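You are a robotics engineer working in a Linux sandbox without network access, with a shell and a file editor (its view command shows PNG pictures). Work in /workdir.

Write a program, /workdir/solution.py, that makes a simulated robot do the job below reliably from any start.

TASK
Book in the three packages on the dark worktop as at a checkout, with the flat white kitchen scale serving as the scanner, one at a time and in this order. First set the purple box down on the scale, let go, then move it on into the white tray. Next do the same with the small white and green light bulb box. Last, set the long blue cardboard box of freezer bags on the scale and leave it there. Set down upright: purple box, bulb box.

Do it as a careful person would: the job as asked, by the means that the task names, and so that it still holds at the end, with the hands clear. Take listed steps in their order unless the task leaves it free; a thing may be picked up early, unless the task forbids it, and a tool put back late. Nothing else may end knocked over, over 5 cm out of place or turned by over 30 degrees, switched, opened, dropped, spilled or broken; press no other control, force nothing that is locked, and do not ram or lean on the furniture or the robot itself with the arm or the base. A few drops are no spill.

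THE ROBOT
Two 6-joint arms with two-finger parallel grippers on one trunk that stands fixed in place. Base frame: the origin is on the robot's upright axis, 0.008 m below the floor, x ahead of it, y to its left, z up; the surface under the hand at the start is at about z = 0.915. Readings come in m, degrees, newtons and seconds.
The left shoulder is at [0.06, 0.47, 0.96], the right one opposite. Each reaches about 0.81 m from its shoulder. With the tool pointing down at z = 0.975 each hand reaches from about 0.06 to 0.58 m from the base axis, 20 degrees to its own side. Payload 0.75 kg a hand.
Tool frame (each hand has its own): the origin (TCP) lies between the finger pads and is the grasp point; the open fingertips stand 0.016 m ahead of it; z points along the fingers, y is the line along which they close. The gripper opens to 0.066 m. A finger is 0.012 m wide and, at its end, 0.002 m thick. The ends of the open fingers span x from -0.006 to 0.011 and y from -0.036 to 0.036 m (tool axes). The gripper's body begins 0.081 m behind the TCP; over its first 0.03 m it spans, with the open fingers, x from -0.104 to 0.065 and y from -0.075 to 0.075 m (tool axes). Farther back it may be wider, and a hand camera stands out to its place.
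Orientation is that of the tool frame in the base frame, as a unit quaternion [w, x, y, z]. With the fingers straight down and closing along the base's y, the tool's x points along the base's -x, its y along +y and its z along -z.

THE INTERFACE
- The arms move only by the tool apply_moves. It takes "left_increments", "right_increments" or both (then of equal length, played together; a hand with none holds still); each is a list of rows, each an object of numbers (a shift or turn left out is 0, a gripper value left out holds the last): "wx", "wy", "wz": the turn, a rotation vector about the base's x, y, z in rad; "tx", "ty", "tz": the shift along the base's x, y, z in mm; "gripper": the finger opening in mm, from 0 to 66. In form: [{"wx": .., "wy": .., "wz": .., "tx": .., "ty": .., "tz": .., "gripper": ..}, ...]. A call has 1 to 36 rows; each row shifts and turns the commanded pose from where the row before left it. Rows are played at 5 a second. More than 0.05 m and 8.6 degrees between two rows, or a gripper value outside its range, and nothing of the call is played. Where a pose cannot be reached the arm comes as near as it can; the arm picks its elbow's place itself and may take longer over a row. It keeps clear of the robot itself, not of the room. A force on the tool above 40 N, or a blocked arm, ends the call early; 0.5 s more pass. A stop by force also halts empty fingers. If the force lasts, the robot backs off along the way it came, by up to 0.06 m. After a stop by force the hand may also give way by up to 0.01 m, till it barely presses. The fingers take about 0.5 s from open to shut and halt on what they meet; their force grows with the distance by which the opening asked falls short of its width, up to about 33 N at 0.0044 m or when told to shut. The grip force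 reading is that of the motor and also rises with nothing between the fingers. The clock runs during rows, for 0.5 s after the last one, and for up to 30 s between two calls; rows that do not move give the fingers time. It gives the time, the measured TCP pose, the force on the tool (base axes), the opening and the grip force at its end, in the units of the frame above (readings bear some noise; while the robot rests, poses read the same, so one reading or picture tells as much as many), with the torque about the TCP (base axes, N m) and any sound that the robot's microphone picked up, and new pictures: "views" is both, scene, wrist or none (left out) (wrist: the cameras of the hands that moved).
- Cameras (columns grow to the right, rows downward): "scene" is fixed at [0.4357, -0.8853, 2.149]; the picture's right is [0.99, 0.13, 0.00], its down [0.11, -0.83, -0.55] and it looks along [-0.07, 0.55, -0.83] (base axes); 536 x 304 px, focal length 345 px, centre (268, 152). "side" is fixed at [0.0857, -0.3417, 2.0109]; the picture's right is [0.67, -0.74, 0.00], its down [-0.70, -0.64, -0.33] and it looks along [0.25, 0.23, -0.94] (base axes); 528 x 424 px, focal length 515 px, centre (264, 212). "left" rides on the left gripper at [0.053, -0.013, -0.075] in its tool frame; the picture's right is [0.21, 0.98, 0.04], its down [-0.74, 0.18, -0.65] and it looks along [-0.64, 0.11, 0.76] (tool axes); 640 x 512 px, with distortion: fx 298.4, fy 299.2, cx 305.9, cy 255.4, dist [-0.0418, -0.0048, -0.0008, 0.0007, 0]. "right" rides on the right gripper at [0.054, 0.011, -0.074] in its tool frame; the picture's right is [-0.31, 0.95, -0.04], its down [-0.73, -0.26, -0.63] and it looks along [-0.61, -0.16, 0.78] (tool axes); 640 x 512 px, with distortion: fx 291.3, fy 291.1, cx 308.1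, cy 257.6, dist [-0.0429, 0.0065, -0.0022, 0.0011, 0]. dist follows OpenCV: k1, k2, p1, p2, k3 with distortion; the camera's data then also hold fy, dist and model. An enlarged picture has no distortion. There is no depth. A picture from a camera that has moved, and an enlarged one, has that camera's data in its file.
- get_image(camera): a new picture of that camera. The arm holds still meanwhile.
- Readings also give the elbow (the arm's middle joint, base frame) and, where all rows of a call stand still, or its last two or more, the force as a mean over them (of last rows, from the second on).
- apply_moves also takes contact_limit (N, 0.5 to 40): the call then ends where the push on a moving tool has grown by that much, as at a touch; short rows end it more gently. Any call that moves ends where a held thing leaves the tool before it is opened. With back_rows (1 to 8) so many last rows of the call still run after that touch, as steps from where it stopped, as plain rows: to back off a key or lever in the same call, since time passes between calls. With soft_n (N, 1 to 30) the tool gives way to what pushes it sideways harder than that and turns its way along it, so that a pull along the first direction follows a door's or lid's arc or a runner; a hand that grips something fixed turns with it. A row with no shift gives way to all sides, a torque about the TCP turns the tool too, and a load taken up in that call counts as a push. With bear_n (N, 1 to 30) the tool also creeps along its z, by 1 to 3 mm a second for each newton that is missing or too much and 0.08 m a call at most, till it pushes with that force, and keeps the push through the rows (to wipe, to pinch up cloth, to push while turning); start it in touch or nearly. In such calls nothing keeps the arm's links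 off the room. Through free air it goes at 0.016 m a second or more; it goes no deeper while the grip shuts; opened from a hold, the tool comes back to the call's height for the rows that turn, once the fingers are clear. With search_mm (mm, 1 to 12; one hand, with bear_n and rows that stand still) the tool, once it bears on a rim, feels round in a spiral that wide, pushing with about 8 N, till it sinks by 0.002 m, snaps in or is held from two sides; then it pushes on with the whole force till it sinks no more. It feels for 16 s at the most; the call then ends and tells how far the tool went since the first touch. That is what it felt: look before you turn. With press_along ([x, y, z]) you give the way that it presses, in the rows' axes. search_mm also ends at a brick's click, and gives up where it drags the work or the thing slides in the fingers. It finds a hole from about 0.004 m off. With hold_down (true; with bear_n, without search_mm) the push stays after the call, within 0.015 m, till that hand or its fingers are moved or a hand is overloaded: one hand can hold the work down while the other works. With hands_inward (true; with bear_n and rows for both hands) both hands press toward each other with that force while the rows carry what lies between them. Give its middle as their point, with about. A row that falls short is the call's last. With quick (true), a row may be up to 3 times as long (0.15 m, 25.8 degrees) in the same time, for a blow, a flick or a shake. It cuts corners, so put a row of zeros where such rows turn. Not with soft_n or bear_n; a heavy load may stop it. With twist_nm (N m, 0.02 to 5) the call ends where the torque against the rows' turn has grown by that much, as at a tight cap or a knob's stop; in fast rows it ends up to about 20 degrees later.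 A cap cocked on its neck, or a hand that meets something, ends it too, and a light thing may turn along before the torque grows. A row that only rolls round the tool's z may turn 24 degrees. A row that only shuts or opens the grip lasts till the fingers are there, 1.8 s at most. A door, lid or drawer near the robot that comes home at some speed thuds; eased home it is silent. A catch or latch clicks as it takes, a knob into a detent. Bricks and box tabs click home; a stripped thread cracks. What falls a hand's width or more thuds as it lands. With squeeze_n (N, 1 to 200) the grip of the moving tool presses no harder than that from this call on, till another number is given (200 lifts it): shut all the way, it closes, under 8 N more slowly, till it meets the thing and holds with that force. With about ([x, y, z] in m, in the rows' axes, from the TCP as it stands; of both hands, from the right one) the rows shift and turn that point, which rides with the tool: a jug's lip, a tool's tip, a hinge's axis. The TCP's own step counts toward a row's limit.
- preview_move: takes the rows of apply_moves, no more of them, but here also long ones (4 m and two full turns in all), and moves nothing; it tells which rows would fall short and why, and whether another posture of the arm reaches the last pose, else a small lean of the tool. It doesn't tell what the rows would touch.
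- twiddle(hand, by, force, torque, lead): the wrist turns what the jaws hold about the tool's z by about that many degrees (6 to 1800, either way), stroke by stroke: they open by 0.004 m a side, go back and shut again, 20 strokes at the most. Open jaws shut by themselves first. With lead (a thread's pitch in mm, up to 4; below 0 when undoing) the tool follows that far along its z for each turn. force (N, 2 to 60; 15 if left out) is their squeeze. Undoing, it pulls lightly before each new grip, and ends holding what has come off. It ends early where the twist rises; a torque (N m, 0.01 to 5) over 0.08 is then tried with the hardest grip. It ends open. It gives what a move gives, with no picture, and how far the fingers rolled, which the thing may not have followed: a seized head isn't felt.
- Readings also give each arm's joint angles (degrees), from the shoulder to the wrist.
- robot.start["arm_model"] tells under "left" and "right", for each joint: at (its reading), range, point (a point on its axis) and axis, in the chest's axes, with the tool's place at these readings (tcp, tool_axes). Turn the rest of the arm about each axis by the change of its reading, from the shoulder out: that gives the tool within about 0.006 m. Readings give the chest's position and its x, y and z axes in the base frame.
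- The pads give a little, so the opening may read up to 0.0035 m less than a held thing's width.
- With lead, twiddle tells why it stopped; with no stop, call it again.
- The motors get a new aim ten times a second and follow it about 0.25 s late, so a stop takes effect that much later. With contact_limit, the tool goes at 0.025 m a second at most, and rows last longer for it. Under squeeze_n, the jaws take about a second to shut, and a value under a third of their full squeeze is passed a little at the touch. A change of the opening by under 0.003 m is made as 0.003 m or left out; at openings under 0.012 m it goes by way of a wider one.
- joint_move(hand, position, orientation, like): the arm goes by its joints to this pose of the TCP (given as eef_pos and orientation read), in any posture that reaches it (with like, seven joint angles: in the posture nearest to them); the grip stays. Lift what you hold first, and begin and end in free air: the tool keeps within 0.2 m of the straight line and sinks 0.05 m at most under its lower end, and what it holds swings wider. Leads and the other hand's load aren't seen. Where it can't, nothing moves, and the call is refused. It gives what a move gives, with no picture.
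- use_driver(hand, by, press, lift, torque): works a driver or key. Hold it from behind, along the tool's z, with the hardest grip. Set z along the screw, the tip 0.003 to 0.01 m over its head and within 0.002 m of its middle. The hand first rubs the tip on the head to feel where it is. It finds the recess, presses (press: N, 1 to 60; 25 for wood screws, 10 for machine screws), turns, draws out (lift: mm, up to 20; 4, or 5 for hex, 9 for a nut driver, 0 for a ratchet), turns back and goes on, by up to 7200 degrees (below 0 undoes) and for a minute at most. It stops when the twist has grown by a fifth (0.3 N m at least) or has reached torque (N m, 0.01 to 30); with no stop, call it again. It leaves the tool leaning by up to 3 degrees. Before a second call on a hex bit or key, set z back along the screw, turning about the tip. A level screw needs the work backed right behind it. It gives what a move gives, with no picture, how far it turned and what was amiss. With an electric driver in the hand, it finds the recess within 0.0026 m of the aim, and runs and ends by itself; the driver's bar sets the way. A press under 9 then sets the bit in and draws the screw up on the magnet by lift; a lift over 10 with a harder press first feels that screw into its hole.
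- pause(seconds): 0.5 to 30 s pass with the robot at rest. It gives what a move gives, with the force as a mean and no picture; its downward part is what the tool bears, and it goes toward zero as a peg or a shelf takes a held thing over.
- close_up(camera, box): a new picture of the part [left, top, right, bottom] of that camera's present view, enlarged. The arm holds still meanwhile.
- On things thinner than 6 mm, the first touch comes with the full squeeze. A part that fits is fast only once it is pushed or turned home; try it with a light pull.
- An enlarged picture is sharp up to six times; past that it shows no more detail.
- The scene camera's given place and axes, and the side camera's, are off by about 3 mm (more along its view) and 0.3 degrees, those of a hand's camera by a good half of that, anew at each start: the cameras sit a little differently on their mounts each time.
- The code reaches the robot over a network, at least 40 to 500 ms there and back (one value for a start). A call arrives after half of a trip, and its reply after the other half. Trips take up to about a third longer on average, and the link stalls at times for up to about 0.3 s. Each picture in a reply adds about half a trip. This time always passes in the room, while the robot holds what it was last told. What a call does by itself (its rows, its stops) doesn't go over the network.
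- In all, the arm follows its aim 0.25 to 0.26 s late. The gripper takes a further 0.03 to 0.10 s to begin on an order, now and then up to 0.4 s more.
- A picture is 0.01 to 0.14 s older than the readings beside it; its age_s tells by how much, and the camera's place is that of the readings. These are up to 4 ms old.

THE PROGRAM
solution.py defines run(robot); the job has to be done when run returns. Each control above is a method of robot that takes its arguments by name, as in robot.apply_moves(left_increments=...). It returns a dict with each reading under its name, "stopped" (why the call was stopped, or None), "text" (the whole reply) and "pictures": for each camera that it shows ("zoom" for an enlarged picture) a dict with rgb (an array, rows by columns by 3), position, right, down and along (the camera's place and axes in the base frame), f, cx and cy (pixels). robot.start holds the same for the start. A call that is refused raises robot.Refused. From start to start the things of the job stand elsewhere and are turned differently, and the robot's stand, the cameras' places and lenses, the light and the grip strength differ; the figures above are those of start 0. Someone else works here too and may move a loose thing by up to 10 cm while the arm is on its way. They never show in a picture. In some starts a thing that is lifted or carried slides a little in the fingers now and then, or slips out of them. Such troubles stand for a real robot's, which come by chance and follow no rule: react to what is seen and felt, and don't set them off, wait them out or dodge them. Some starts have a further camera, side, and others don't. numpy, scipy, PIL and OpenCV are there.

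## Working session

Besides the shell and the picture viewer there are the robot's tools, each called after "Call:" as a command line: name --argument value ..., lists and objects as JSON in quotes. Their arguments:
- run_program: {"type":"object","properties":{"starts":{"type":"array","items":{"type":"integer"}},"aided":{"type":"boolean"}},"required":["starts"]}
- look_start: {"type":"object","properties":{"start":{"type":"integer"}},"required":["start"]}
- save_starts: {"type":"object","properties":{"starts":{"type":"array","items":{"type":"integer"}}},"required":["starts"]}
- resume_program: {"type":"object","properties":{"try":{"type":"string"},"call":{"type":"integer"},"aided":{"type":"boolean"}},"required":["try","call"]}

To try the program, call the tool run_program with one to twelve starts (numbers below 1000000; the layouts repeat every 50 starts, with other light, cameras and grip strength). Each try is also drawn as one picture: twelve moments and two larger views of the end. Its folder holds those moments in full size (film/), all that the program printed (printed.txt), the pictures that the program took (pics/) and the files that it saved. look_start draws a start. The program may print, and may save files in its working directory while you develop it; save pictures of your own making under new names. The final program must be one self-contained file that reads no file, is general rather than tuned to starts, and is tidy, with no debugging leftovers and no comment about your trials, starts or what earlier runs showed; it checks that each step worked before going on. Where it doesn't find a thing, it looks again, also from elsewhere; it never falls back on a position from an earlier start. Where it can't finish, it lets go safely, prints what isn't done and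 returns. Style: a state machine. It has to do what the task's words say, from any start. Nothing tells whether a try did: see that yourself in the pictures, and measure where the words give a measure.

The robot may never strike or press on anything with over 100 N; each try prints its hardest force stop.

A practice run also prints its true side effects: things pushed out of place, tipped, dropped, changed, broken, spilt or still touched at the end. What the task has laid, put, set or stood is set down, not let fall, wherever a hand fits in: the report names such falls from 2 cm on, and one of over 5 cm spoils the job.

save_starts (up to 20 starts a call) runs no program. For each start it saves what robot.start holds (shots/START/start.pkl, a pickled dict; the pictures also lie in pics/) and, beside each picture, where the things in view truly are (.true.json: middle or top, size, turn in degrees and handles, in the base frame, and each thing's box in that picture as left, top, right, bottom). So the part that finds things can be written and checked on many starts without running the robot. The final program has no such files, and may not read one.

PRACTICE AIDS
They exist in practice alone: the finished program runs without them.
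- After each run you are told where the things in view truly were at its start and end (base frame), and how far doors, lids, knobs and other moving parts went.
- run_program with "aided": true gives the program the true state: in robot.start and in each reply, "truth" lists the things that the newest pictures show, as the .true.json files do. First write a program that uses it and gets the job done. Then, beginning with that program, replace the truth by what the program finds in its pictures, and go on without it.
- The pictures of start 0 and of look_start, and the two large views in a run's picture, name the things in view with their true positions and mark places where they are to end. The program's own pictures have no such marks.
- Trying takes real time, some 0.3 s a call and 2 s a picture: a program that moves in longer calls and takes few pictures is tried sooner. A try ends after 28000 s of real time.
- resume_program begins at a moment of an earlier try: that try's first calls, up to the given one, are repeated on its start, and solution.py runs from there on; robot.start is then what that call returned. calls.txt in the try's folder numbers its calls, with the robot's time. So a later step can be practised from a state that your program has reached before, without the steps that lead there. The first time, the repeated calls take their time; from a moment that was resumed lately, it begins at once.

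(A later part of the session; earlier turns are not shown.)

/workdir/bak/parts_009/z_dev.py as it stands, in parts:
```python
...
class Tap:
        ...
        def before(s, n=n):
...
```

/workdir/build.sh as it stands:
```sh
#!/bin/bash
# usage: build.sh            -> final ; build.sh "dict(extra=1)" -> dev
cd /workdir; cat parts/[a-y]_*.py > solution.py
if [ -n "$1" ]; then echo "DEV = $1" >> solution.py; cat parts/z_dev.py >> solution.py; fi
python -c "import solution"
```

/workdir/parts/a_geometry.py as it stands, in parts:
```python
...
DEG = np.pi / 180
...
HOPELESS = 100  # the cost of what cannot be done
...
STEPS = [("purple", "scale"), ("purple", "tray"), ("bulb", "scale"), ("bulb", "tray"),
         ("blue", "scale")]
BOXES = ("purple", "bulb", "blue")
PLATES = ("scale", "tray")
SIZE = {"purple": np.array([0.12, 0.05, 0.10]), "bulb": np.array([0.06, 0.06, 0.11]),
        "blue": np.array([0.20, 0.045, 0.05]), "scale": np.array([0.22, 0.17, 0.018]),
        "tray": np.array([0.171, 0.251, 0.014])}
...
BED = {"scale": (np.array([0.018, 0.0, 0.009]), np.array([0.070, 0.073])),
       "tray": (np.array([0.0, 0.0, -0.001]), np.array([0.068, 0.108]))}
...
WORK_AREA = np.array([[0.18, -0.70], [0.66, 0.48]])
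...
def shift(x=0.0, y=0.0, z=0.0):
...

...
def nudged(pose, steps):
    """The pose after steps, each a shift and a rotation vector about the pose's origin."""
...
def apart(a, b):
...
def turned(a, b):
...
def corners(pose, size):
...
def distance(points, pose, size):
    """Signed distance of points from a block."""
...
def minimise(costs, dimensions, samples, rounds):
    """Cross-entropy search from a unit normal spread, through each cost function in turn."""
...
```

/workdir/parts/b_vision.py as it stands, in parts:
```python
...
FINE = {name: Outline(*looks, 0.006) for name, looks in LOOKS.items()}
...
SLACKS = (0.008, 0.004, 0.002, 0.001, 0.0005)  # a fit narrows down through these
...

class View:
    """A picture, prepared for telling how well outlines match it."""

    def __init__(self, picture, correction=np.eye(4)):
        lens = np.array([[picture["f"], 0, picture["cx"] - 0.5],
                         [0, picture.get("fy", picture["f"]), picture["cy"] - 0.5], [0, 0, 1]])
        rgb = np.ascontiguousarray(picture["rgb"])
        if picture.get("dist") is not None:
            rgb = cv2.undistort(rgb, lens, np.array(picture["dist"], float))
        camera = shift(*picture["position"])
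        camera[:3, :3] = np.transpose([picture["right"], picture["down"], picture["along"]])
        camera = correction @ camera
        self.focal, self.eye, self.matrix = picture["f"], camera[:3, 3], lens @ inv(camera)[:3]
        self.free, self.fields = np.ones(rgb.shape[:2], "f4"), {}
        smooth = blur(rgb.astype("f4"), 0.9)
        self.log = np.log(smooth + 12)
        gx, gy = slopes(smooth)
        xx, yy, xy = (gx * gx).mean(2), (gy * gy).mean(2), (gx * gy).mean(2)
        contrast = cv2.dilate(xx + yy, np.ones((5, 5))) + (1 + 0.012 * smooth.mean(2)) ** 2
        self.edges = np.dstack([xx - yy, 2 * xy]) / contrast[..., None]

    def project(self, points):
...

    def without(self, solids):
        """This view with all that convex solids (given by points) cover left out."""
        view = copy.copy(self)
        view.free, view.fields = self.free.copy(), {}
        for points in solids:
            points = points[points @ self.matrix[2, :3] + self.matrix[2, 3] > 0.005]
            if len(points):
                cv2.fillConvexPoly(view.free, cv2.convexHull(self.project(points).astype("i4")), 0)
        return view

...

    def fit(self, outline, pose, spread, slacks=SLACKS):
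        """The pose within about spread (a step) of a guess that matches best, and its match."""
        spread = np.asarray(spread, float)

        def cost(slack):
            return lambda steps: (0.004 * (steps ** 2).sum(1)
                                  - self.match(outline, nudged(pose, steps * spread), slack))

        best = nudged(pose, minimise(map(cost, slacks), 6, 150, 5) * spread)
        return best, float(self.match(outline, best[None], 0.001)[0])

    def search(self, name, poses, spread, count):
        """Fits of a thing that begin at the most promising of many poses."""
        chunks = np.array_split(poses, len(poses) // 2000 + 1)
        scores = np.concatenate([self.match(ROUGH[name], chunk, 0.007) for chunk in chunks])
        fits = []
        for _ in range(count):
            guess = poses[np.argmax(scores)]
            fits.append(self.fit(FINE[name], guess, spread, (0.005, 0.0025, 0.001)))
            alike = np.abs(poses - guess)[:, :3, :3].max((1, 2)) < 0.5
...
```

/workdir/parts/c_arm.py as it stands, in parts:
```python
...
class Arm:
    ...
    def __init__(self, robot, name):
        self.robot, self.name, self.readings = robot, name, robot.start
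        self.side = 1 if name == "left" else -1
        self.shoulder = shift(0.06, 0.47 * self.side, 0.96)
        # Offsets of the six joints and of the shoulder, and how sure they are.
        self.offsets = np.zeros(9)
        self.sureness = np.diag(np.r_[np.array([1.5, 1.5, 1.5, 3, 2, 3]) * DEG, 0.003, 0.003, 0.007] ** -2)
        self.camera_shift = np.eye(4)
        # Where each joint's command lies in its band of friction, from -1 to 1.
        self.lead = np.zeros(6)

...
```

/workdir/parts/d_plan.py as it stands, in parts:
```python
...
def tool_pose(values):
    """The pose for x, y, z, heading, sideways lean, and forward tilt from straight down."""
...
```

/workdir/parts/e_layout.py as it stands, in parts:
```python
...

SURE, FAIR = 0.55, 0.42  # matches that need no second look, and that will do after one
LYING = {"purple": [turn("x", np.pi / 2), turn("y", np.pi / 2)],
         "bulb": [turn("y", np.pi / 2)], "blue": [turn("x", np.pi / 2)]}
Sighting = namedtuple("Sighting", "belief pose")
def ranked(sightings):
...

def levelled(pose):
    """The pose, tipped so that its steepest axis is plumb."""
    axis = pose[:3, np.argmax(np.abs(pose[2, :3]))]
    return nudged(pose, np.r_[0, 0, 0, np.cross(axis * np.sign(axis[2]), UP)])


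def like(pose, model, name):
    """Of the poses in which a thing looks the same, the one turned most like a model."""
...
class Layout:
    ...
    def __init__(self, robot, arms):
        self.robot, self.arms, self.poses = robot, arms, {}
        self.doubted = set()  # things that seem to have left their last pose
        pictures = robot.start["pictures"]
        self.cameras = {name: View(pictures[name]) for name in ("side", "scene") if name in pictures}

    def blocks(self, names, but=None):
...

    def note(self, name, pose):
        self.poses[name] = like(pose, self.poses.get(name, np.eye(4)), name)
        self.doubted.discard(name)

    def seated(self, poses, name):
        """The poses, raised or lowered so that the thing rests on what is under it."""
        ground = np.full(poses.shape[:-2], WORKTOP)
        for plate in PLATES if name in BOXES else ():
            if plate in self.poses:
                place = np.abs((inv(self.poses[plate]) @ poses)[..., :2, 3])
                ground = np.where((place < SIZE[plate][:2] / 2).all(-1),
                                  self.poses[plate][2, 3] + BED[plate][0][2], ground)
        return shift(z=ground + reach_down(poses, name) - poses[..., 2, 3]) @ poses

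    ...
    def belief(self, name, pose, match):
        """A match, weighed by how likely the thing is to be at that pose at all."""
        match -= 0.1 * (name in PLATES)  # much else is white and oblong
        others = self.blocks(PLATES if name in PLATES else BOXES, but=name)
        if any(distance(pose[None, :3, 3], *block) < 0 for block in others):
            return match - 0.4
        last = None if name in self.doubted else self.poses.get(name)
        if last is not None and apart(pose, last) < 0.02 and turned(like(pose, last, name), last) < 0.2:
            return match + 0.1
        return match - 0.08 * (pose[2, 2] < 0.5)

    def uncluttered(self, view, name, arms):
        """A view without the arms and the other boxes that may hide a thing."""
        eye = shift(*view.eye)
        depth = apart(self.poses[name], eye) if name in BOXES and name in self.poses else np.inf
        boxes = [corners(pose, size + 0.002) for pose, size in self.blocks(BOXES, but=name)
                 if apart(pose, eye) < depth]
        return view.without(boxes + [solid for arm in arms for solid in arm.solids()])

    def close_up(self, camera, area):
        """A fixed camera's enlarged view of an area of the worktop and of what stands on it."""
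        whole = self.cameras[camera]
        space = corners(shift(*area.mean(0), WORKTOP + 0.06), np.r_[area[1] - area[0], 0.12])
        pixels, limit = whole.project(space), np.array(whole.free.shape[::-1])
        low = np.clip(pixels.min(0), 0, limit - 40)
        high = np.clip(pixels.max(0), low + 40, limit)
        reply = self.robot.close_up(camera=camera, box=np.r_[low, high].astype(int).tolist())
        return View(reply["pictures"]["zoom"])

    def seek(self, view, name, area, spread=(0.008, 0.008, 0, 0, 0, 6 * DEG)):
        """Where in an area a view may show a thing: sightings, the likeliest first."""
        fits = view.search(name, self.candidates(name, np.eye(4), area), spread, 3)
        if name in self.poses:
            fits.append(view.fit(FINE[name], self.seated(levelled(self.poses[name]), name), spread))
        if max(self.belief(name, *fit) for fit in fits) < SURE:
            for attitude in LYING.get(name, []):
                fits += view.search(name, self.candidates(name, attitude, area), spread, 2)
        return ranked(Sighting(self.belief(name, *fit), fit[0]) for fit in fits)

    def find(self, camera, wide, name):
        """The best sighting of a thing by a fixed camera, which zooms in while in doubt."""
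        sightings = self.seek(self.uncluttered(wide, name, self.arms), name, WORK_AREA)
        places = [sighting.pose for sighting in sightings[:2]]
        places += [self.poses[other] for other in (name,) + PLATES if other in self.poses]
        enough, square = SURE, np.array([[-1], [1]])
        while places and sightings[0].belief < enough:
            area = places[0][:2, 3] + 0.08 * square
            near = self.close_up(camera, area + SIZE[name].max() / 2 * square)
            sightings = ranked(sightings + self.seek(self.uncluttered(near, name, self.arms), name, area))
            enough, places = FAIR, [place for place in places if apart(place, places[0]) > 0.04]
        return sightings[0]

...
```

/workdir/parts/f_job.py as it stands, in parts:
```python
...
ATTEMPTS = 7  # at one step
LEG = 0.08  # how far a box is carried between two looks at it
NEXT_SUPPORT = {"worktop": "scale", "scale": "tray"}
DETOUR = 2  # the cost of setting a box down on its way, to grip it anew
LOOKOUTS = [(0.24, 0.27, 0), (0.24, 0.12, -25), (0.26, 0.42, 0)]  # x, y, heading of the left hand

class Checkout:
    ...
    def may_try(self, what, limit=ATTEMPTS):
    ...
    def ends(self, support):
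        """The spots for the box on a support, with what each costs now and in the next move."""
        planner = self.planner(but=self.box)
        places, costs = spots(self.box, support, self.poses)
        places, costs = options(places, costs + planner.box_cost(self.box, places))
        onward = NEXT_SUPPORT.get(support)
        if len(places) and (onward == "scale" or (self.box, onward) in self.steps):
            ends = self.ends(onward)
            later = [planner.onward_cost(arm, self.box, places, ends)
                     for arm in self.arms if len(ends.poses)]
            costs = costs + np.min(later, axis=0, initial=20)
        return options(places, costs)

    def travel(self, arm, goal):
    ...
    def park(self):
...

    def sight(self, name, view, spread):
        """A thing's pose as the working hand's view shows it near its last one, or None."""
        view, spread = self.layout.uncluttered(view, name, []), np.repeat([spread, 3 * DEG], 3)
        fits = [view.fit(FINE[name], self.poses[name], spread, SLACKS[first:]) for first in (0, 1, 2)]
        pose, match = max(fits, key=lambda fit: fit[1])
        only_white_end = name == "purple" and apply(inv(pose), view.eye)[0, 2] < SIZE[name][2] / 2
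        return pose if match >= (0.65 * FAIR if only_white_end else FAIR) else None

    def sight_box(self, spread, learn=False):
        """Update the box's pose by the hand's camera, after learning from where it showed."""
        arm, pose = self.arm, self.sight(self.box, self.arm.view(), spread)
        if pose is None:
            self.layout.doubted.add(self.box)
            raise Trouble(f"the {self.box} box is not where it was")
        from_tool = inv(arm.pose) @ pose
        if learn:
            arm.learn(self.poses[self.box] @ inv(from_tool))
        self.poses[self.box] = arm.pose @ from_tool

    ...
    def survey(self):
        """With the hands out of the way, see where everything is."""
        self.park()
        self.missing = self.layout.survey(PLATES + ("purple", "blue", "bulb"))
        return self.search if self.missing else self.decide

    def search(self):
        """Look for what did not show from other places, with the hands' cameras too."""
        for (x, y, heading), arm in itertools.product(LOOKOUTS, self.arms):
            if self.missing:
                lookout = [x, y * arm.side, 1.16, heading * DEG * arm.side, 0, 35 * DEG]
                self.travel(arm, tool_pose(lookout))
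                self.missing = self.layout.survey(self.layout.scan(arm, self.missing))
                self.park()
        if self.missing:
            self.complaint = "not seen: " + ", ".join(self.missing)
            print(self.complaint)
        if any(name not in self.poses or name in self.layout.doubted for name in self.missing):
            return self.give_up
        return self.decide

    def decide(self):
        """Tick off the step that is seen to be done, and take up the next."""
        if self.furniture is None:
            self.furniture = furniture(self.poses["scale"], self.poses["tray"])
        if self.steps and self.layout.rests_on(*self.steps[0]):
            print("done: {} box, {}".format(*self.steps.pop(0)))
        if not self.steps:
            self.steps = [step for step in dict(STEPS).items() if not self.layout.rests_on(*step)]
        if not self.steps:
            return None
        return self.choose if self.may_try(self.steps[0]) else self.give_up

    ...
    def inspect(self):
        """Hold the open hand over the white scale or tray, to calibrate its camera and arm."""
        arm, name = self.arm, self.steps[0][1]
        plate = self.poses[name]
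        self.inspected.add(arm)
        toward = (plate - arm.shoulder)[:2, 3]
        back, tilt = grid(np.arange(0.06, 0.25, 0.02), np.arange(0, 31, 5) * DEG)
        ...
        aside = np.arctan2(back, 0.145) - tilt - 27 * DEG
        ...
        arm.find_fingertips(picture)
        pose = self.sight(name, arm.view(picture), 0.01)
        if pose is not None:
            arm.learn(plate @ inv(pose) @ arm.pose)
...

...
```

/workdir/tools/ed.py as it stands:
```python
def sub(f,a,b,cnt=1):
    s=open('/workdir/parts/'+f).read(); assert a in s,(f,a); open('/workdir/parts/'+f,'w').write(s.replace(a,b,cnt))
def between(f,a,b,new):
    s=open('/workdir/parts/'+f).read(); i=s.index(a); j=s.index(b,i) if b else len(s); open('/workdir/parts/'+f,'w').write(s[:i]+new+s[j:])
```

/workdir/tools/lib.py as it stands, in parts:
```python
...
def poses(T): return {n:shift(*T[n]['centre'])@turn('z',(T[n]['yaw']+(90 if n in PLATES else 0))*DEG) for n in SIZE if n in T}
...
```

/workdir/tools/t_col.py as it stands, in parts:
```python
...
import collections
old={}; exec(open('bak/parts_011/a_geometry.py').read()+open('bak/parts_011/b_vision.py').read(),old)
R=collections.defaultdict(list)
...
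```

View /workdir/v/a.png

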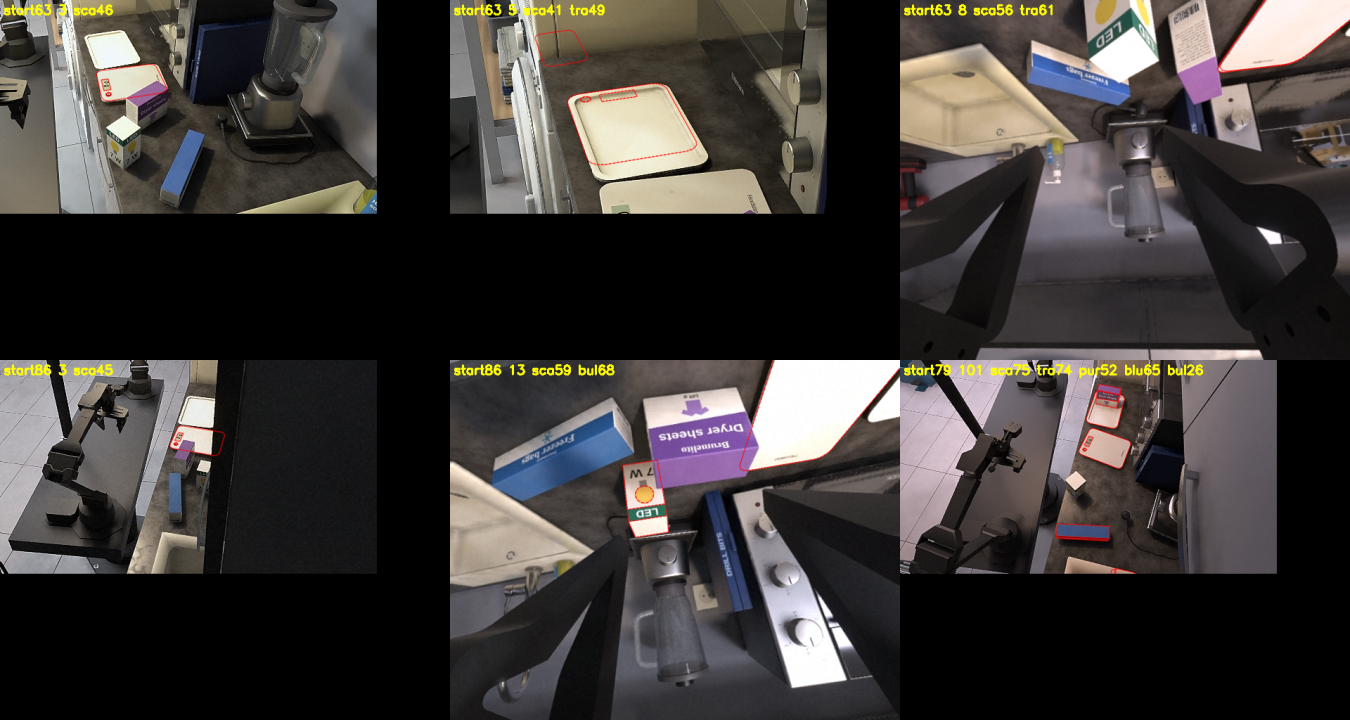

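```bash
cd /workdir && python - <<'E'
exec(open('tools/ed.py').read())
# ---- vision
sub('b_vision.py','''        self.free, self.fields = np.ones(rgb.shape[:2], "f4"), {}
''','''        self.correction, self.free, self.fields = correction, np.ones(rgb.shape[:2], "f4"), {}
''')
sub('b_vision.py','''    def without(self, solids):''','''    def shows(self, point):
        pixel = self.project(point)
        return (pixel > 0).all() and (pixel < self.free.shape[::-1]).all()

    def without(self, solids):''')
between('b_vision.py','''    def fit(self, outline, pose, spread, slacks=SLACKS):''','''    def search(self''','''    def fit(self, outline, pose, spread, slacks=SLACKS):
        """The pose within about spread (a step) of a guess that matches best, and its match."""
        best = best_near(pose, spread, lambda poses, slack: self.match(outline, poses, slack), slacks)
        return best, float(self.match(outline, best[None], 0.001)[0])

    def aligned(self, known, spread):
        """This view with its camera's place corrected, so that it agrees with known poses."""
        eye, view = shift(*self.eye), copy.copy(self)

        def agreement(eyes, slack):
            return sum(self.match(FINE[name], eye @ inv(eyes) @ known[name], slack) for name in known)

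        if known:
            change = best_near(eye, spread, agreement, SLACKS[:4]) @ inv(eye)
            view.eye, view.matrix = (change @ eye)[:3, 3], self.matrix @ inv(change)
            view.correction = change @ self.correction
        return view

''')
sub('b_vision.py','''class View:''','''def best_near(pose, spread, merit, slacks):
    """The pose of greatest merit(poses, slack) within about spread (a step) of a guess."""
    def cost(slack):
        return lambda steps: 0.004 * (steps ** 2).sum(1) - merit(nudged(pose, steps * spread), slack)

    return nudged(pose, minimise(map(cost, slacks), 6, 150, 5) * spread)


class View:''')
# ---- arm
sub('c_arm.py','''        # Offsets of the six joints and of the shoulder, and how sure they are.
        self.offsets = np.zeros(9)
        self.sureness = np.diag(np.r_[np.array([1.5, 1.5, 1.5, 3, 2, 3]) * DEG, 0.003, 0.003, 0.007] ** -2)
''','''        # Offsets of the six joints and of the shoulder, and how sure they are. The shoulder's
        # also take up the fixed cameras' error, which is greater with no view from above.
        sideways = 0.003 if "side" in robot.start["pictures"] else 0.015
        spread = np.r_[np.array([1.5, 1.5, 1.5, 3, 2, 3]) * DEG, sideways, sideways, 0.007]
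        self.offsets, self.sureness = np.zeros(9), np.diag(spread ** -2)
''')
# ---- layout
sub('e_layout.py','''SURE, FAIR = 0.55, 0.42  # matches that need no second look, and that will do after one
''','''SURE, FAIR = 0.55, 0.42  # matches that need no further look, and that will do if none is better
# Spreads of a thing round a guess, for a fixed and a hand's camera, and of these cameras' places.
FLAT, LOOSE = np.array([0.008, 0.008, 0, 0, 0, 6 * DEG]), np.repeat([0.01, 4 * DEG], 3)
MOUNTED = np.r_[0.004, 0.004, 0.008, [0.4 * DEG] * 3]
CARRIED = np.r_[0.006, 0.006, 0.008, [2.5 * DEG] * 3]
''')
sub('e_layout.py','''def levelled(pose):''','''def around(pose, reach):
    """The square area of the worktop round a pose."""
    return pose[:2, 3] + [[-reach], [reach]]


def levelled(pose):''')
sub('e_layout.py','''        self.doubted = set()''','''        self.beliefs = Counter()  # in the poses, since each thing was last looked for
        self.doubted = set()''')
between('e_layout.py','''    def note(self''','''    def seated(''','''    def known(self):
        return {name: pose for name, pose in self.poses.items() if self.beliefs[name] >= FAIR}

''')
between('e_layout.py','''        last = None if name in self.doubted''','''    def uncluttered(''','''        last = self.poses.get(name)
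        if last is not None:
            if apart(pose, last) < 0.02 and turned(like(pose, last, name), last) < 0.2:
                return match + (-0.1 if name in self.doubted else 0.13)
            match -= 0.1 * (apart(pose, last) > 0.16)
        return match - 0.08 * (pose[2, 2] < 0.5)

''')
sub('e_layout.py','def close_up(self, camera, area):','def close_up(self, camera, area, correction=np.eye(4)):')
sub('e_layout.py','View(reply["pictures"]["zoom"])','View(reply["pictures"]["zoom"], correction)')
sub('e_layout.py','area, spread=(0.008, 0.008, 0, 0, 0, 6 * DEG)):','area, spread=FLAT):')
sub('e_layout.py','''        return ranked(Sighting(self.belief(name, *fit), fit[0]) for fit in fits)
''','''        return ranked(Sighting(self.belief(name, pose, match) * view.shows(pose[:3, 3]), pose)
                      for pose, match in fits)
''')
between('e_layout.py','''        places = [sighting.pose for sighting in sightings[:2]]''',None,'''        places = [sighting.pose for sighting in sightings[:3]]
        places += [self.poses[name]] if name in self.poses else []
        while places and sightings[0].belief < SURE:
            near = self.close_up(camera, around(places[0], 0.09 + SIZE[name].max() / 2), wide.correction)
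            near = self.uncluttered(near, name, self.arms)
            sightings = ranked(sightings + self.seek(near, name, around(places[0], 0.1)))
            places = [place for place in places if apart(place, places[0]) > 0.04]
        return sightings[0]

    def accept(self, name, sighting):
        """Note a sighting if it is the best so far, and tell whether the thing is surely found."""
        if sighting.belief > max(FAIR, self.beliefs[name]):
            self.poses[name] = like(sighting.pose, self.poses.get(name, np.eye(4)), name)
            self.beliefs[name] = sighting.belief
            self.doubted.discard(name)
        return self.beliefs[name] >= SURE

    def survey(self, names):
        """Look for things afresh with the fixed cameras, and return those not surely found."""
        for name in names:
            self.beliefs[name] = 0
        for camera in self.cameras:
            if names:
                wide = self.close_up(camera, WORK_AREA).aligned(self.known(), MOUNTED)
                names = [name for name in names if not self.accept(name, self.find(camera, wide, name))]
        return names

    def scan(self, arm, names):
        """Look for things with a hand's camera, and return those not surely found."""
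        view = arm.view().aligned(self.known(), CARRIED)
        return [name for name in names if not self.accept(
            name, self.seek(self.uncluttered(view, name, []), name, WORK_AREA, LOOSE)[0])]

    def rests_on(self, name, plate, leeway):
        """Whether a box stands on the scale's pan or within the tray."""
        middle, half = BED[plate]
        pose = inv(self.poses[plate] @ shift(*middle)) @ self.poses[name]
        upright = name == "blue" or pose[2, 2] > np.cos(15 * DEG)
        footing = SIZE[name] if plate == "tray" else 0.05
        return upright and (np.abs(corners(pose, footing)[:, :2]) < half + leeway).all()


''')
# ---- job
sub('f_job.py','[(0.24, 0.27, 0), (0.24, 0.12, -25), (0.26, 0.42, 0)]','[(0.21, 0.25, 0), (0.22, 0.12, -25), (0.19, 0.36, 0)]')
between('f_job.py','''        self.missing = self.layout.survey(PLATES''','''    def decide(''','''        sought = [plate for plate in PLATES if plate not in self.poses] + list(BOXES)
        unsure = self.layout.survey(PLATES + ("purple", "blue", "bulb"))
        self.missing = [name for name in unsure if name in sought]
        return self.search if self.missing else self.decide

    def search(self):
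        """Look for what did not show well from other places, with the hands' cameras."""
        for (x, y, heading), arm in itertools.product(LOOKOUTS, self.arms):
            if self.missing:
                lookout = [x, y * arm.side, 1.16, heading * DEG * arm.side, 0, 30 * DEG]
                self.travel(arm, tool_pose(lookout))
                self.missing = self.layout.scan(arm, self.missing)
                self.park()
        unseen = [name for name in self.missing if name not in self.layout.known()]
        if unseen:
            self.complaint = "not seen: " + ", ".join(unseen)
            print(self.complaint)
        if any(name not in self.poses or name in self.layout.doubted for name in unseen):
            return self.survey if self.may_try("search", 2) else self.give_up
        return self.decide

''')
between('f_job.py','''        if self.steps and self.layout.rests_on(*self.steps[0]):''','''        if not self.steps:
            return None''','''        if self.steps and self.layout.rests_on(*self.steps[0], 0.01 * self.attempts[self.steps[0]]):
            print("done: {} box, {}".format(*self.steps.pop(0)))
        if not self.steps:
            self.steps = [step for step in dict(STEPS).items() if not self.layout.rests_on(*step, 0.03)]
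''')
sub('f_job.py','''        pose = self.sight(name, arm.view(picture), 0.01)
''','''        view = self.layout.uncluttered(arm.view(picture), name, [])
        guess = self.layout.seek(view, name, around(plate, 0.06), LOOSE)[0].pose
        pose = self.sight(name, view, like(guess, plate, name), 0.01)
''')
between('f_job.py','''    def sight(self''','''        pose, match = max(fits, key=lambda fit: fit[1])
        only''','''    def sight(self, name, view, guess, spread):
        """A thing's pose as the working hand's view shows it near a guess, or None."""
        view, spread = self.layout.uncluttered(view, name, []), np.repeat([spread, 3 * DEG], 3)
        fits = [view.fit(FINE[name], guess, spread, SLACKS[first:]) for first in (0, 1, 2)]
''')
sub('f_job.py','self.sight(self.box, self.arm.view(), spread)','self.sight(self.box, self.arm.view(), self.poses[self.box], spread)')
E
grep -n "note(" parts/*; ./build.sh "dict(noside=1)"
```

```text
(no output)
```

```bash
cd /workdir && python - <<'E'
exec(open('tools/ed.py').read())
between('f_job.py','''        sought = [plate for''','''        return self.search if''','''        before = dict(self.poses)
        unsure = self.layout.survey(PLATES + ("purple", "blue", "bulb"))
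        in_place = [name for name in PLATES if name in before and apart(before[name], self.poses[name]) < 0.02]
        self.missing = [name for name in unsure if name not in in_place]
''')
between('f_job.py','''        if self.steps and self.layout.rests_on(*self.steps[0], 0.01''','''        if not self.steps:
            return None''','''        for step in self.steps[:1]:
            if self.layout.rests_on(*step, NEAT if self.attempts[step] < 2 else PASSABLE):
                print("done: {} box, {}".format(*self.steps.pop(0)))
        if not self.steps:
            self.steps = [end for end in dict(STEPS).items() if not self.layout.rests_on(*end, PASSABLE)]
''')
sub('f_job.py','''LEG = 0.08''','''NEAT, PASSABLE = 0.01, 0.025  # leeway for where a box stands, at the first attempt and later
LEG = 0.08''')
E
./build.sh "dict(noside=1)"
```

```text
(no output)
```

Call:
run_program --starts '[63,86,79]' --aided true

```text
start 63: the program ran to its end; ended at 435 s after 343 calls; force stops 0; side effects: none; picture: runs/015_start63/film.png
truly, at the start (base frame, m): household box middle [0.457, -0.115, 0.965], turned 28.0 degrees; kitchen scale pan top [0.467, 0.048, 0.933], turned -93.0 degrees; fruit tray top [0.42, 0.277, 0.921], turned -87.0 degrees; bulb box middle [0.36, -0.239, 0.97], turned -59.0 degrees; household box middle [0.494, -0.32, 0.94], turned 50.0 degrees; kitchen scale tare button middle [0.361, -0.002, 0.934], slid to -0.0 (shut 0.0, open 0.002); fruit tray middle [0.42, 0.277, 0.922], turned -87.0 degrees; kitchen scale middle [0.449, 0.048, 0.924], turned -93.0 degrees; mini oven door middle [0.586, 0.277, 1.127], turned to 0.0 degrees (shut 0.0, open 86.0); mini oven function dial middle [0.576, -0.002, 1.132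], turned to 0.0 degrees (shut 0.0, open 140.0); mini oven timer dial middle [0.576, -0.002, 1.036], turned to 0.0 degrees (shut 0.0, open 240.0); mini oven temperature dial middle [0.576, -0.002, 1.227], turned to 0.0 degrees (shut 0.0, open 240.0); worktop drawer middle [0.534, 0.149, 0.769], slid to 0.0 (shut 0.0, open 0.4); blender plug middle [0.653, -0.197, 0.939], turned -16.0 degrees
truly, at the end (base frame, m): household box middle [0.458, 0.021, 0.983], turned 176.0 degrees; kitchen scale pan top [0.467, 0.048, 0.933], turned -93.0 degrees; fruit tray top [0.42, 0.277, 0.921], turned -87.0 degrees; bulb box middle [0.385, -0.315, 0.97], turned -140.0 degrees; household box middle [0.494, -0.32, 0.94], turned 50.0 degrees; fruit tray middle [0.42, 0.277, 0.922], turned -87.0 degrees; kitchen scale tare button middle [0.361, -0.002, 0.934], slid to -0.0 (shut 0.0, open 0.002)
truly, parts that move: kitchen scale tare button slides from 0 (shut) to 2 (open) mm: -0 at the start, -0 to -0 on the way, -0 at the end; mini oven door turns from 0 (shut) to 86 (open) degrees: 0 at the start, 0 to 0 on the way, 0 at the end; mini oven function dial turns from 0 (shut) to 140 (open) degrees: 0 at the start, 0 to 0 on the way, 0 at the end; mini oven timer dial turns from 0 (shut) to 240 (open) degrees: 0 at the start, 0 to 0 on the way, 0 at the end; mini oven temperature dial turns from 0 (shut) to 240 (open) degrees: 0 at the start, 0 to 0 on the way, 0 at the end; worktop drawer slides from 0 (shut) to 400 (open) mm: 0 at the start, 0 to 0 on the way, 0 at the end; blender speed dial turns from 0 (shut) to 120 (open) degrees: 0 at the start, 0 to 0 on the way, 0 at the end; drill bit case lid turns from 0 (shut) to 100 (open) degrees: 0 at the start, 0 to 0 on the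 way, 0 at the end
done: purple box, scale
done: purple box, tray
approach: the bulb box is not where it was
Not done: bulb box to the scale; bulb box to the tray; blue box to the scale (approach: the bulb box is not where it was)

start 86: the program ran to its end; ended at 377 s after 270 calls; force stops 0; side effects: none; picture: runs/015_start86/film.png
truly, at the start (base frame, m): household box middle [0.372, -0.244, 0.967], turned 78.0 degrees; kitchen scale pan top [0.436, -0.076, 0.935], turned -100.0 degrees; fruit tray top [0.411, 0.156, 0.923], turned -96.0 degrees; bulb box middle [0.463, -0.345, 0.972], turned 168.0 degrees; household box middle [0.354, -0.427, 0.942], turned -83.0 degrees; kitchen scale tare button middle [0.324, -0.113, 0.936], slid to -0.0 (shut 0.0, open 0.002); fruit tray middle [0.411, 0.156, 0.924], turned -96.0 degrees; kitchen scale middle [0.418, -0.073, 0.926], turned -100.0 degrees; mini oven function dial middle [0.551, -0.142, 1.134], turned to 0.0 degrees (shut 0.0, open 140.0); mini oven temperature dial middle [0.551, -0.142, 1.229], turned to 0.0 degrees (shut 0.0, open 240.0); mini oven timer dial middle [0.551, -0.142, 1.038], turned to 0.0 degrees (shut 0.0, open 240.0); mini oven door middle [0.592, 0.134, 1.129], turned to 0.0 degrees (shut 0.0, open 86.0); blender plug middle [0.548, -0.371, 0.941], turned 2.0 degrees; blender speed dial middle [0.653, -0.363, 1.017], turned to 0.0 degrees (shut 0.0, open 120.0); worktop drawer middle [0.526, 0.013, 0.771], slid to 0.0 (shut 0.0, open 0.4); drill bit case middle [0.705, -0.245, 1.048], turned -97.0 degrees
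truly, at the end (base frame, m): household box middle [0.409, 0.202, 0.973], turned 173.0 degrees; kitchen scale pan top [0.436, -0.076, 0.935], turned -100.0 degrees; fruit tray top [0.412, 0.156, 0.923], turned -96.0 degrees; bulb box middle [0.405, 0.102, 0.978], turned -90.0 degrees; household box middle [0.444, -0.079, 0.96], turned 70.0 degrees; kitchen scale tare button middle [0.324, -0.113, 0.936], slid to -0.0 (shut 0.0, open 0.002); fruit tray middle [0.412, 0.156, 0.924], turned -96.0 degrees; kitchen scale middle [0.418, -0.073, 0.926], turned -100.0 degrees; washing machine power button middle [0.339, 0.511, 0.849], slid to -0.0 (shut 0.0, open 0.003)
truly, parts that move: kitchen scale tare button slides from 0 (shut) to 2 (open) mm: -0 at the start, -0 to -0 on the way, -0 at the end; mini oven function dial turns from 0 (shut) to 140 (open) degrees: 0 at the start, 0 to 0 on the way, 0 at the end; mini oven temperature dial turns from 0 (shut) to 240 (open) degrees: 0 at the start, 0 to 0 on the way, 0 at the end; mini oven timer dial turns from 0 (shut) to 240 (open) degrees: 0 at the start, 0 to 0 on the way, 0 at the end; mini oven door turns from 0 (shut) to 86 (open) degrees: 0 at the start, 0 to 0 on the way, 0 at the end; blender speed dial turns from 0 (shut) to 120 (open) degrees: 0 at the start, 0 to 0 on the way, 0 at the end; worktop drawer slides from 0 (shut) to 400 (open) mm: 0 at the start, 0 to 0 on the way, 0 at the end; washing machine power button slides from 0 (shut) to 3 (open) mm: -0 at the start, -0 to -0 on the way, -0 at the end
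done: purple box, scale
done: purple box, tray
done: bulb box, scale
done: bulb box, tray
done: blue box, scale

start 79: the program ran to its end; ended at 304 s after 235 calls; force stops 0; side effects: none; picture: runs/015_start79/film.png
truly, at the start (base frame, m): household box middle [0.392, -0.188, 0.953], turned 7.0 degrees; kitchen scale pan top [0.468, -0.025, 0.921], turned -107.0 degrees; fruit tray top [0.444, 0.24, 0.909], turned -100.0 degrees; bulb box middle [0.408, -0.305, 0.958], turned 142.0 degrees; household box middle [0.383, -0.432, 0.928], turned -176.0 degrees; kitchen scale tare button middle [0.353, -0.046, 0.922], slid to -0.0 (shut 0.0, open 0.002); kitchen scale middle [0.451, -0.019, 0.912], turned -107.0 degrees; mini oven function dial middle [0.571, -0.09, 1.12], turned to 0.0 degrees (shut 0.0, open 140.0); mini oven timer dial middle [0.571, -0.09, 1.024], turned to 0.0 degrees (shut 0.0, open 240.0); mini oven temperature dial middle [0.571, -0.09, 1.215], turned to 0.0 degrees (shut 0.0, open 240.0); fruit tray middle [0.444, 0.24, 0.91], turned -100.0 degrees; blender plug middle [0.549, -0.346, 0.927], turned 8.0 degrees; mini oven door middle [0.618, 0.185, 1.115], turned to 0.0 degrees (shut 0.0, open 86.0); blender speed dial middle [0.669, -0.312, 1.003], turned to 0.0 degrees (shut 0.0, open 120.0); drill bit case middle [0.727, -0.188, 1.034], turned -96.0 degrees; drill bit case lid middle [0.728, -0.165, 1.034], turned to 0.0 degrees (shut 0.0, open 100.0)
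truly, at the end (base frame, m): household box middle [0.448, 0.29, 0.959], turned 170.0 degrees; kitchen scale pan top [0.468, -0.025, 0.921], turned -107.0 degrees; fruit tray top [0.445, 0.24, 0.909], turned -100.0 degrees; bulb box middle [0.436, 0.188, 0.964], turned -90.0 degrees; household box middle [0.469, -0.03, 0.946], turned -118.0 degrees; kitchen scale tare button middle [0.353, -0.046, 0.922], slid to -0.0 (shut 0.0, open 0.002); fruit tray middle [0.445, 0.24, 0.91], turned -100.0 degrees
truly, parts that move: kitchen scale tare button slides from 0 (shut) to 2 (open) mm: -0 at the start, -0 to -0 on the way, -0 at the end; mini oven function dial turns from 0 (shut) to 140 (open) degrees: 0 at the start, 0 to 0 on the way, 0 at the end; mini oven timer dial turns from 0 (shut) to 240 (open) degrees: 0 at the start, 0 to 0 on the way, 0 at the end; mini oven temperature dial turns from 0 (shut) to 240 (open) degrees: 0 at the start, 0 to 0 on the way, 0 at the end; mini oven door turns from 0 (shut) to 86 (open) degrees: 0 at the start, 0 to 0 on the way, 0 at the end; blender speed dial turns from 0 (shut) to 120 (open) degrees: 0 at the start, 0 to 0 on the way, 0 at the end; drill bit case lid turns from 0 (shut) to 100 (open) degrees: 0 at the start, 0 to 0 on the way, 0 at the end; worktop drawer slides from 0 (shut) to 400 (open) mm: 0 at the start, 0 to 0 on the way, 0 at the end
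done: purple box, scale
done: purple box, tray
done: bulb box, scale
done: bulb box, tray
done: blue box, scale
```

```bash
cd /workdir && python tools/sum.py runs/015_* | cut -c1-400; python tools/an.py runs/015_start63 all | grep -E "accept (scale|tray)|^(survey|search|aim|inspect|grasp)|learn" | cut -c1-80 | head -70
```

```text
start63 sea rS lT rW rec rW rW rW rW rW giv  | beliefs pu66 bl63 bu57 sc62 tr69 | missed sc tr sc@ sc tr tr@ sc tr sc tr sc tr sc tr sc tr sc tr sc tr sc tr | zooms 57 unlearnt 1 wrist [ 34  73  73] Fz 13 7 21 | moved bulb70@157app | cpu 46 mem 256
start79 sea rS lT rS lT rS  | beliefs sc59 tr68 pu62 bl62 bu56 | missed bu sc@ | zooms 21 unlearnt 0 wrist [ 69  73  75] Fz 8 4 15 | moved | cpu 40 mem 271
start86 sea rS sea lT sea rS lT rS sea  | beliefs pu57 bl62 bu58 sc66 tr74 | missed sc tr bu sc tr sc@ sc tr bu tr tr@ sc tr bu sc@ sc tr tr@ sc tr sc@ sc tr bl | zooms 57 unlearnt 0 wrist [ 68  72  73] Fz 8 4 15 | moved | cpu 46 mem 305
survey None None None
      accept scale 0.36 [-4.2 30.0 -7.0  0.0  0.0  2.5]
      accept tray 0.39 [-4.1 46.8 -7.0  0.0  0.0 -0.0]
search None None None
      accept scale 0.62 [-10.6  17.1   1.3   0.6  -0.4   0.2]
      accept tray 0.69 [  30.9 -201.2   -5.7    4.0   -0.3   87.6]
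inspect purple scale right
      learn True [-9.4 23.4 -2.5 -2.1 -6.6  0.2]
      learn True [10.9  6.7 -4.0 -0.8  0.4 -0.3]
grasp purple scale right [ 2.2  0.4 -1.0 -5.6 -0.4  0.2 -7.4 21.1 -6.6] [ 0.9 -0
aim purple scale right
      accept scale 0.28 [-43.8 277.8  -7.0   0.0   0.0 -83.3]
survey purple scale right
      accept scale 0.24 [-36.6 281.8  -7.0   0.0   0.0 -83.8]
      accept tray 0.50 [  18.6 -200.2   -7.0    0.0    0.0   83.2]
inspect purple tray left
      learn False [-2.8 26.4 58.5  0.5  7.0 -0.7]
      learn True [  3.1  47.7 -15.6  -0.4   0.1   0.8]
grasp purple tray left [ 1.9  0.6  0.8 -0.1 -0.3  1.5 -7.8 33.5 -5.1] [ 1.2  0.4
aim purple tray left
      accept tray 0.50 [  21.6 -201.0   -7.0    0.0    0.0   82.2]
survey purple tray left
      accept scale 0.23 [-36.4 281.7  -7.0   0.0   0.0 -83.5]
      accept tray 0.52 [  18.7 -200.2   -7.0    0.0    0.0   83.3]
      learn True [ 2.8 -2.8 -2.4 -1.0 -0.5 -0.9]
grasp bulb worktop right [ 2.7  0.5 -0.9 -6.3 -0.6  1.1 -5.8 18.7 -6.4] [ 0.9 -0
survey bulb worktop right
      accept scale 0.23 [-36.4 281.7  -7.0   0.0   0.0 -83.6]
      accept tray 0.52 [  19.0 -200.3   -7.0    0.0    0.0   82.9]
survey bulb worktop right
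      accept scale 0.23 [-36.4 281.7  -7.0   0.0   0.0 -83.6]
      accept tray 0.51 [  19.1 -200.3   -7.0    0.0    0.0   83.0]
      learn True [ 1.0 -2.4 -1.8 -0.4 -0.0 -0.5]
grasp bulb worktop right [ 2.7  0.7 -1.0 -6.4 -0.6  1.3 -6.1 17.7 -6.3] [ 0.9 -0
survey bulb worktop right
      accept scale 0.23 [-36.4 281.7  -7.0   0.0   0.0 -83.6]
      accept tray 0.52 [  19.1 -200.3   -7.0    0.0    0.0   83.0]
      learn True [ 0.8 -1.8 -0.9 -0.3  0.1 -0.4]
grasp bulb worktop right [ 2.8  0.8 -1.0 -6.5 -0.7  1.4 -6.3 17.1 -6.1] [ 0.9 -0
survey bulb worktop right
      accept scale 0.23 [-36.4 281.7  -7.0   0.0   0.0 -83.6]
      accept tray 0.52 [  39.0 -201.5   -7.0    0.0    0.0   84.1]
      learn True [ 0.4 -1.3 -0.7 -0.2  0.1 -0.1]
grasp bulb worktop right [ 2.8  0.8 -1.1 -6.6 -0.7  1.4 -6.4 16.8 -6.0] [ 0.9 -0
survey bulb worktop right
      accept scale 0.23 [-36.4 281.6  -7.0   0.0   0.0 -83.6]
      accept tray 0.52 [  39.3 -201.5   -7.0    0.0    0.0   84.3]
      learn True [ 0.6 -1.1 -0.9 -0.2  0.1 -0.1]
grasp bulb worktop right [ 2.8  0.9 -1.1 -6.6 -0.7  1.5 -6.4 16.5 -6.0] [ 0.9 -0
survey bulb worktop right
      accept scale 0.23 [-36.4 281.7  -7.0   0.0   0.0 -83.6]
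      accept tray 0.52 [  39.4 -201.5   -7.0    0.0    0.0   84.2]
      learn True [ 0.2 -0.9 -0.5 -0.0  0.0 -0.5]
grasp bulb worktop right [ 2.8  0.9 -1.1 -6.6 -0.7  1.5 -6.5 16.4 -5.9] [ 0.9 -0
survey bulb worktop right
      accept scale 0.23 [-36.5 281.7  -7.0   0.0   0.0 -83.6]
      accept tray 0.52 [  39.4 -201.5   -7.0    0.0    0.0   84.2]
```

```bash
cd /workdir && python - <<'E'
exec(open('tools/ed.py').read())
between('e_layout.py','''        others = self.blocks(PLATES if''','''            return match - 0.4''','''        rivals = self.blocks(["scale"] if name in PLATES else BOXES, but=name)
        if any(distance(pose[None, :3, 3], rival, np.maximum(size, 0.07)) < 0 for rival, size in rivals):
''')
between('e_layout.py','''        if sighting.belief > max(FAIR''','''        return self.beliefs[name] >= SURE''','''        belief, pose = sighting
        if name == "tray":  # the scale can pass for the tray until it is found itself
            belief = min(belief, self.beliefs["scale"])
        if belief > max(FAIR, self.beliefs[name]):
            self.poses[name] = like(pose, self.poses.get(name, np.eye(4)), name)
            self.beliefs[name] = belief
            self.doubted.discard(name)
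''')
sub('f_job.py','initial=20)','initial=HOPELESS if support == "worktop" else 20)')
E
./build.sh "dict(noside=1)"
```

```text
(no output)
```

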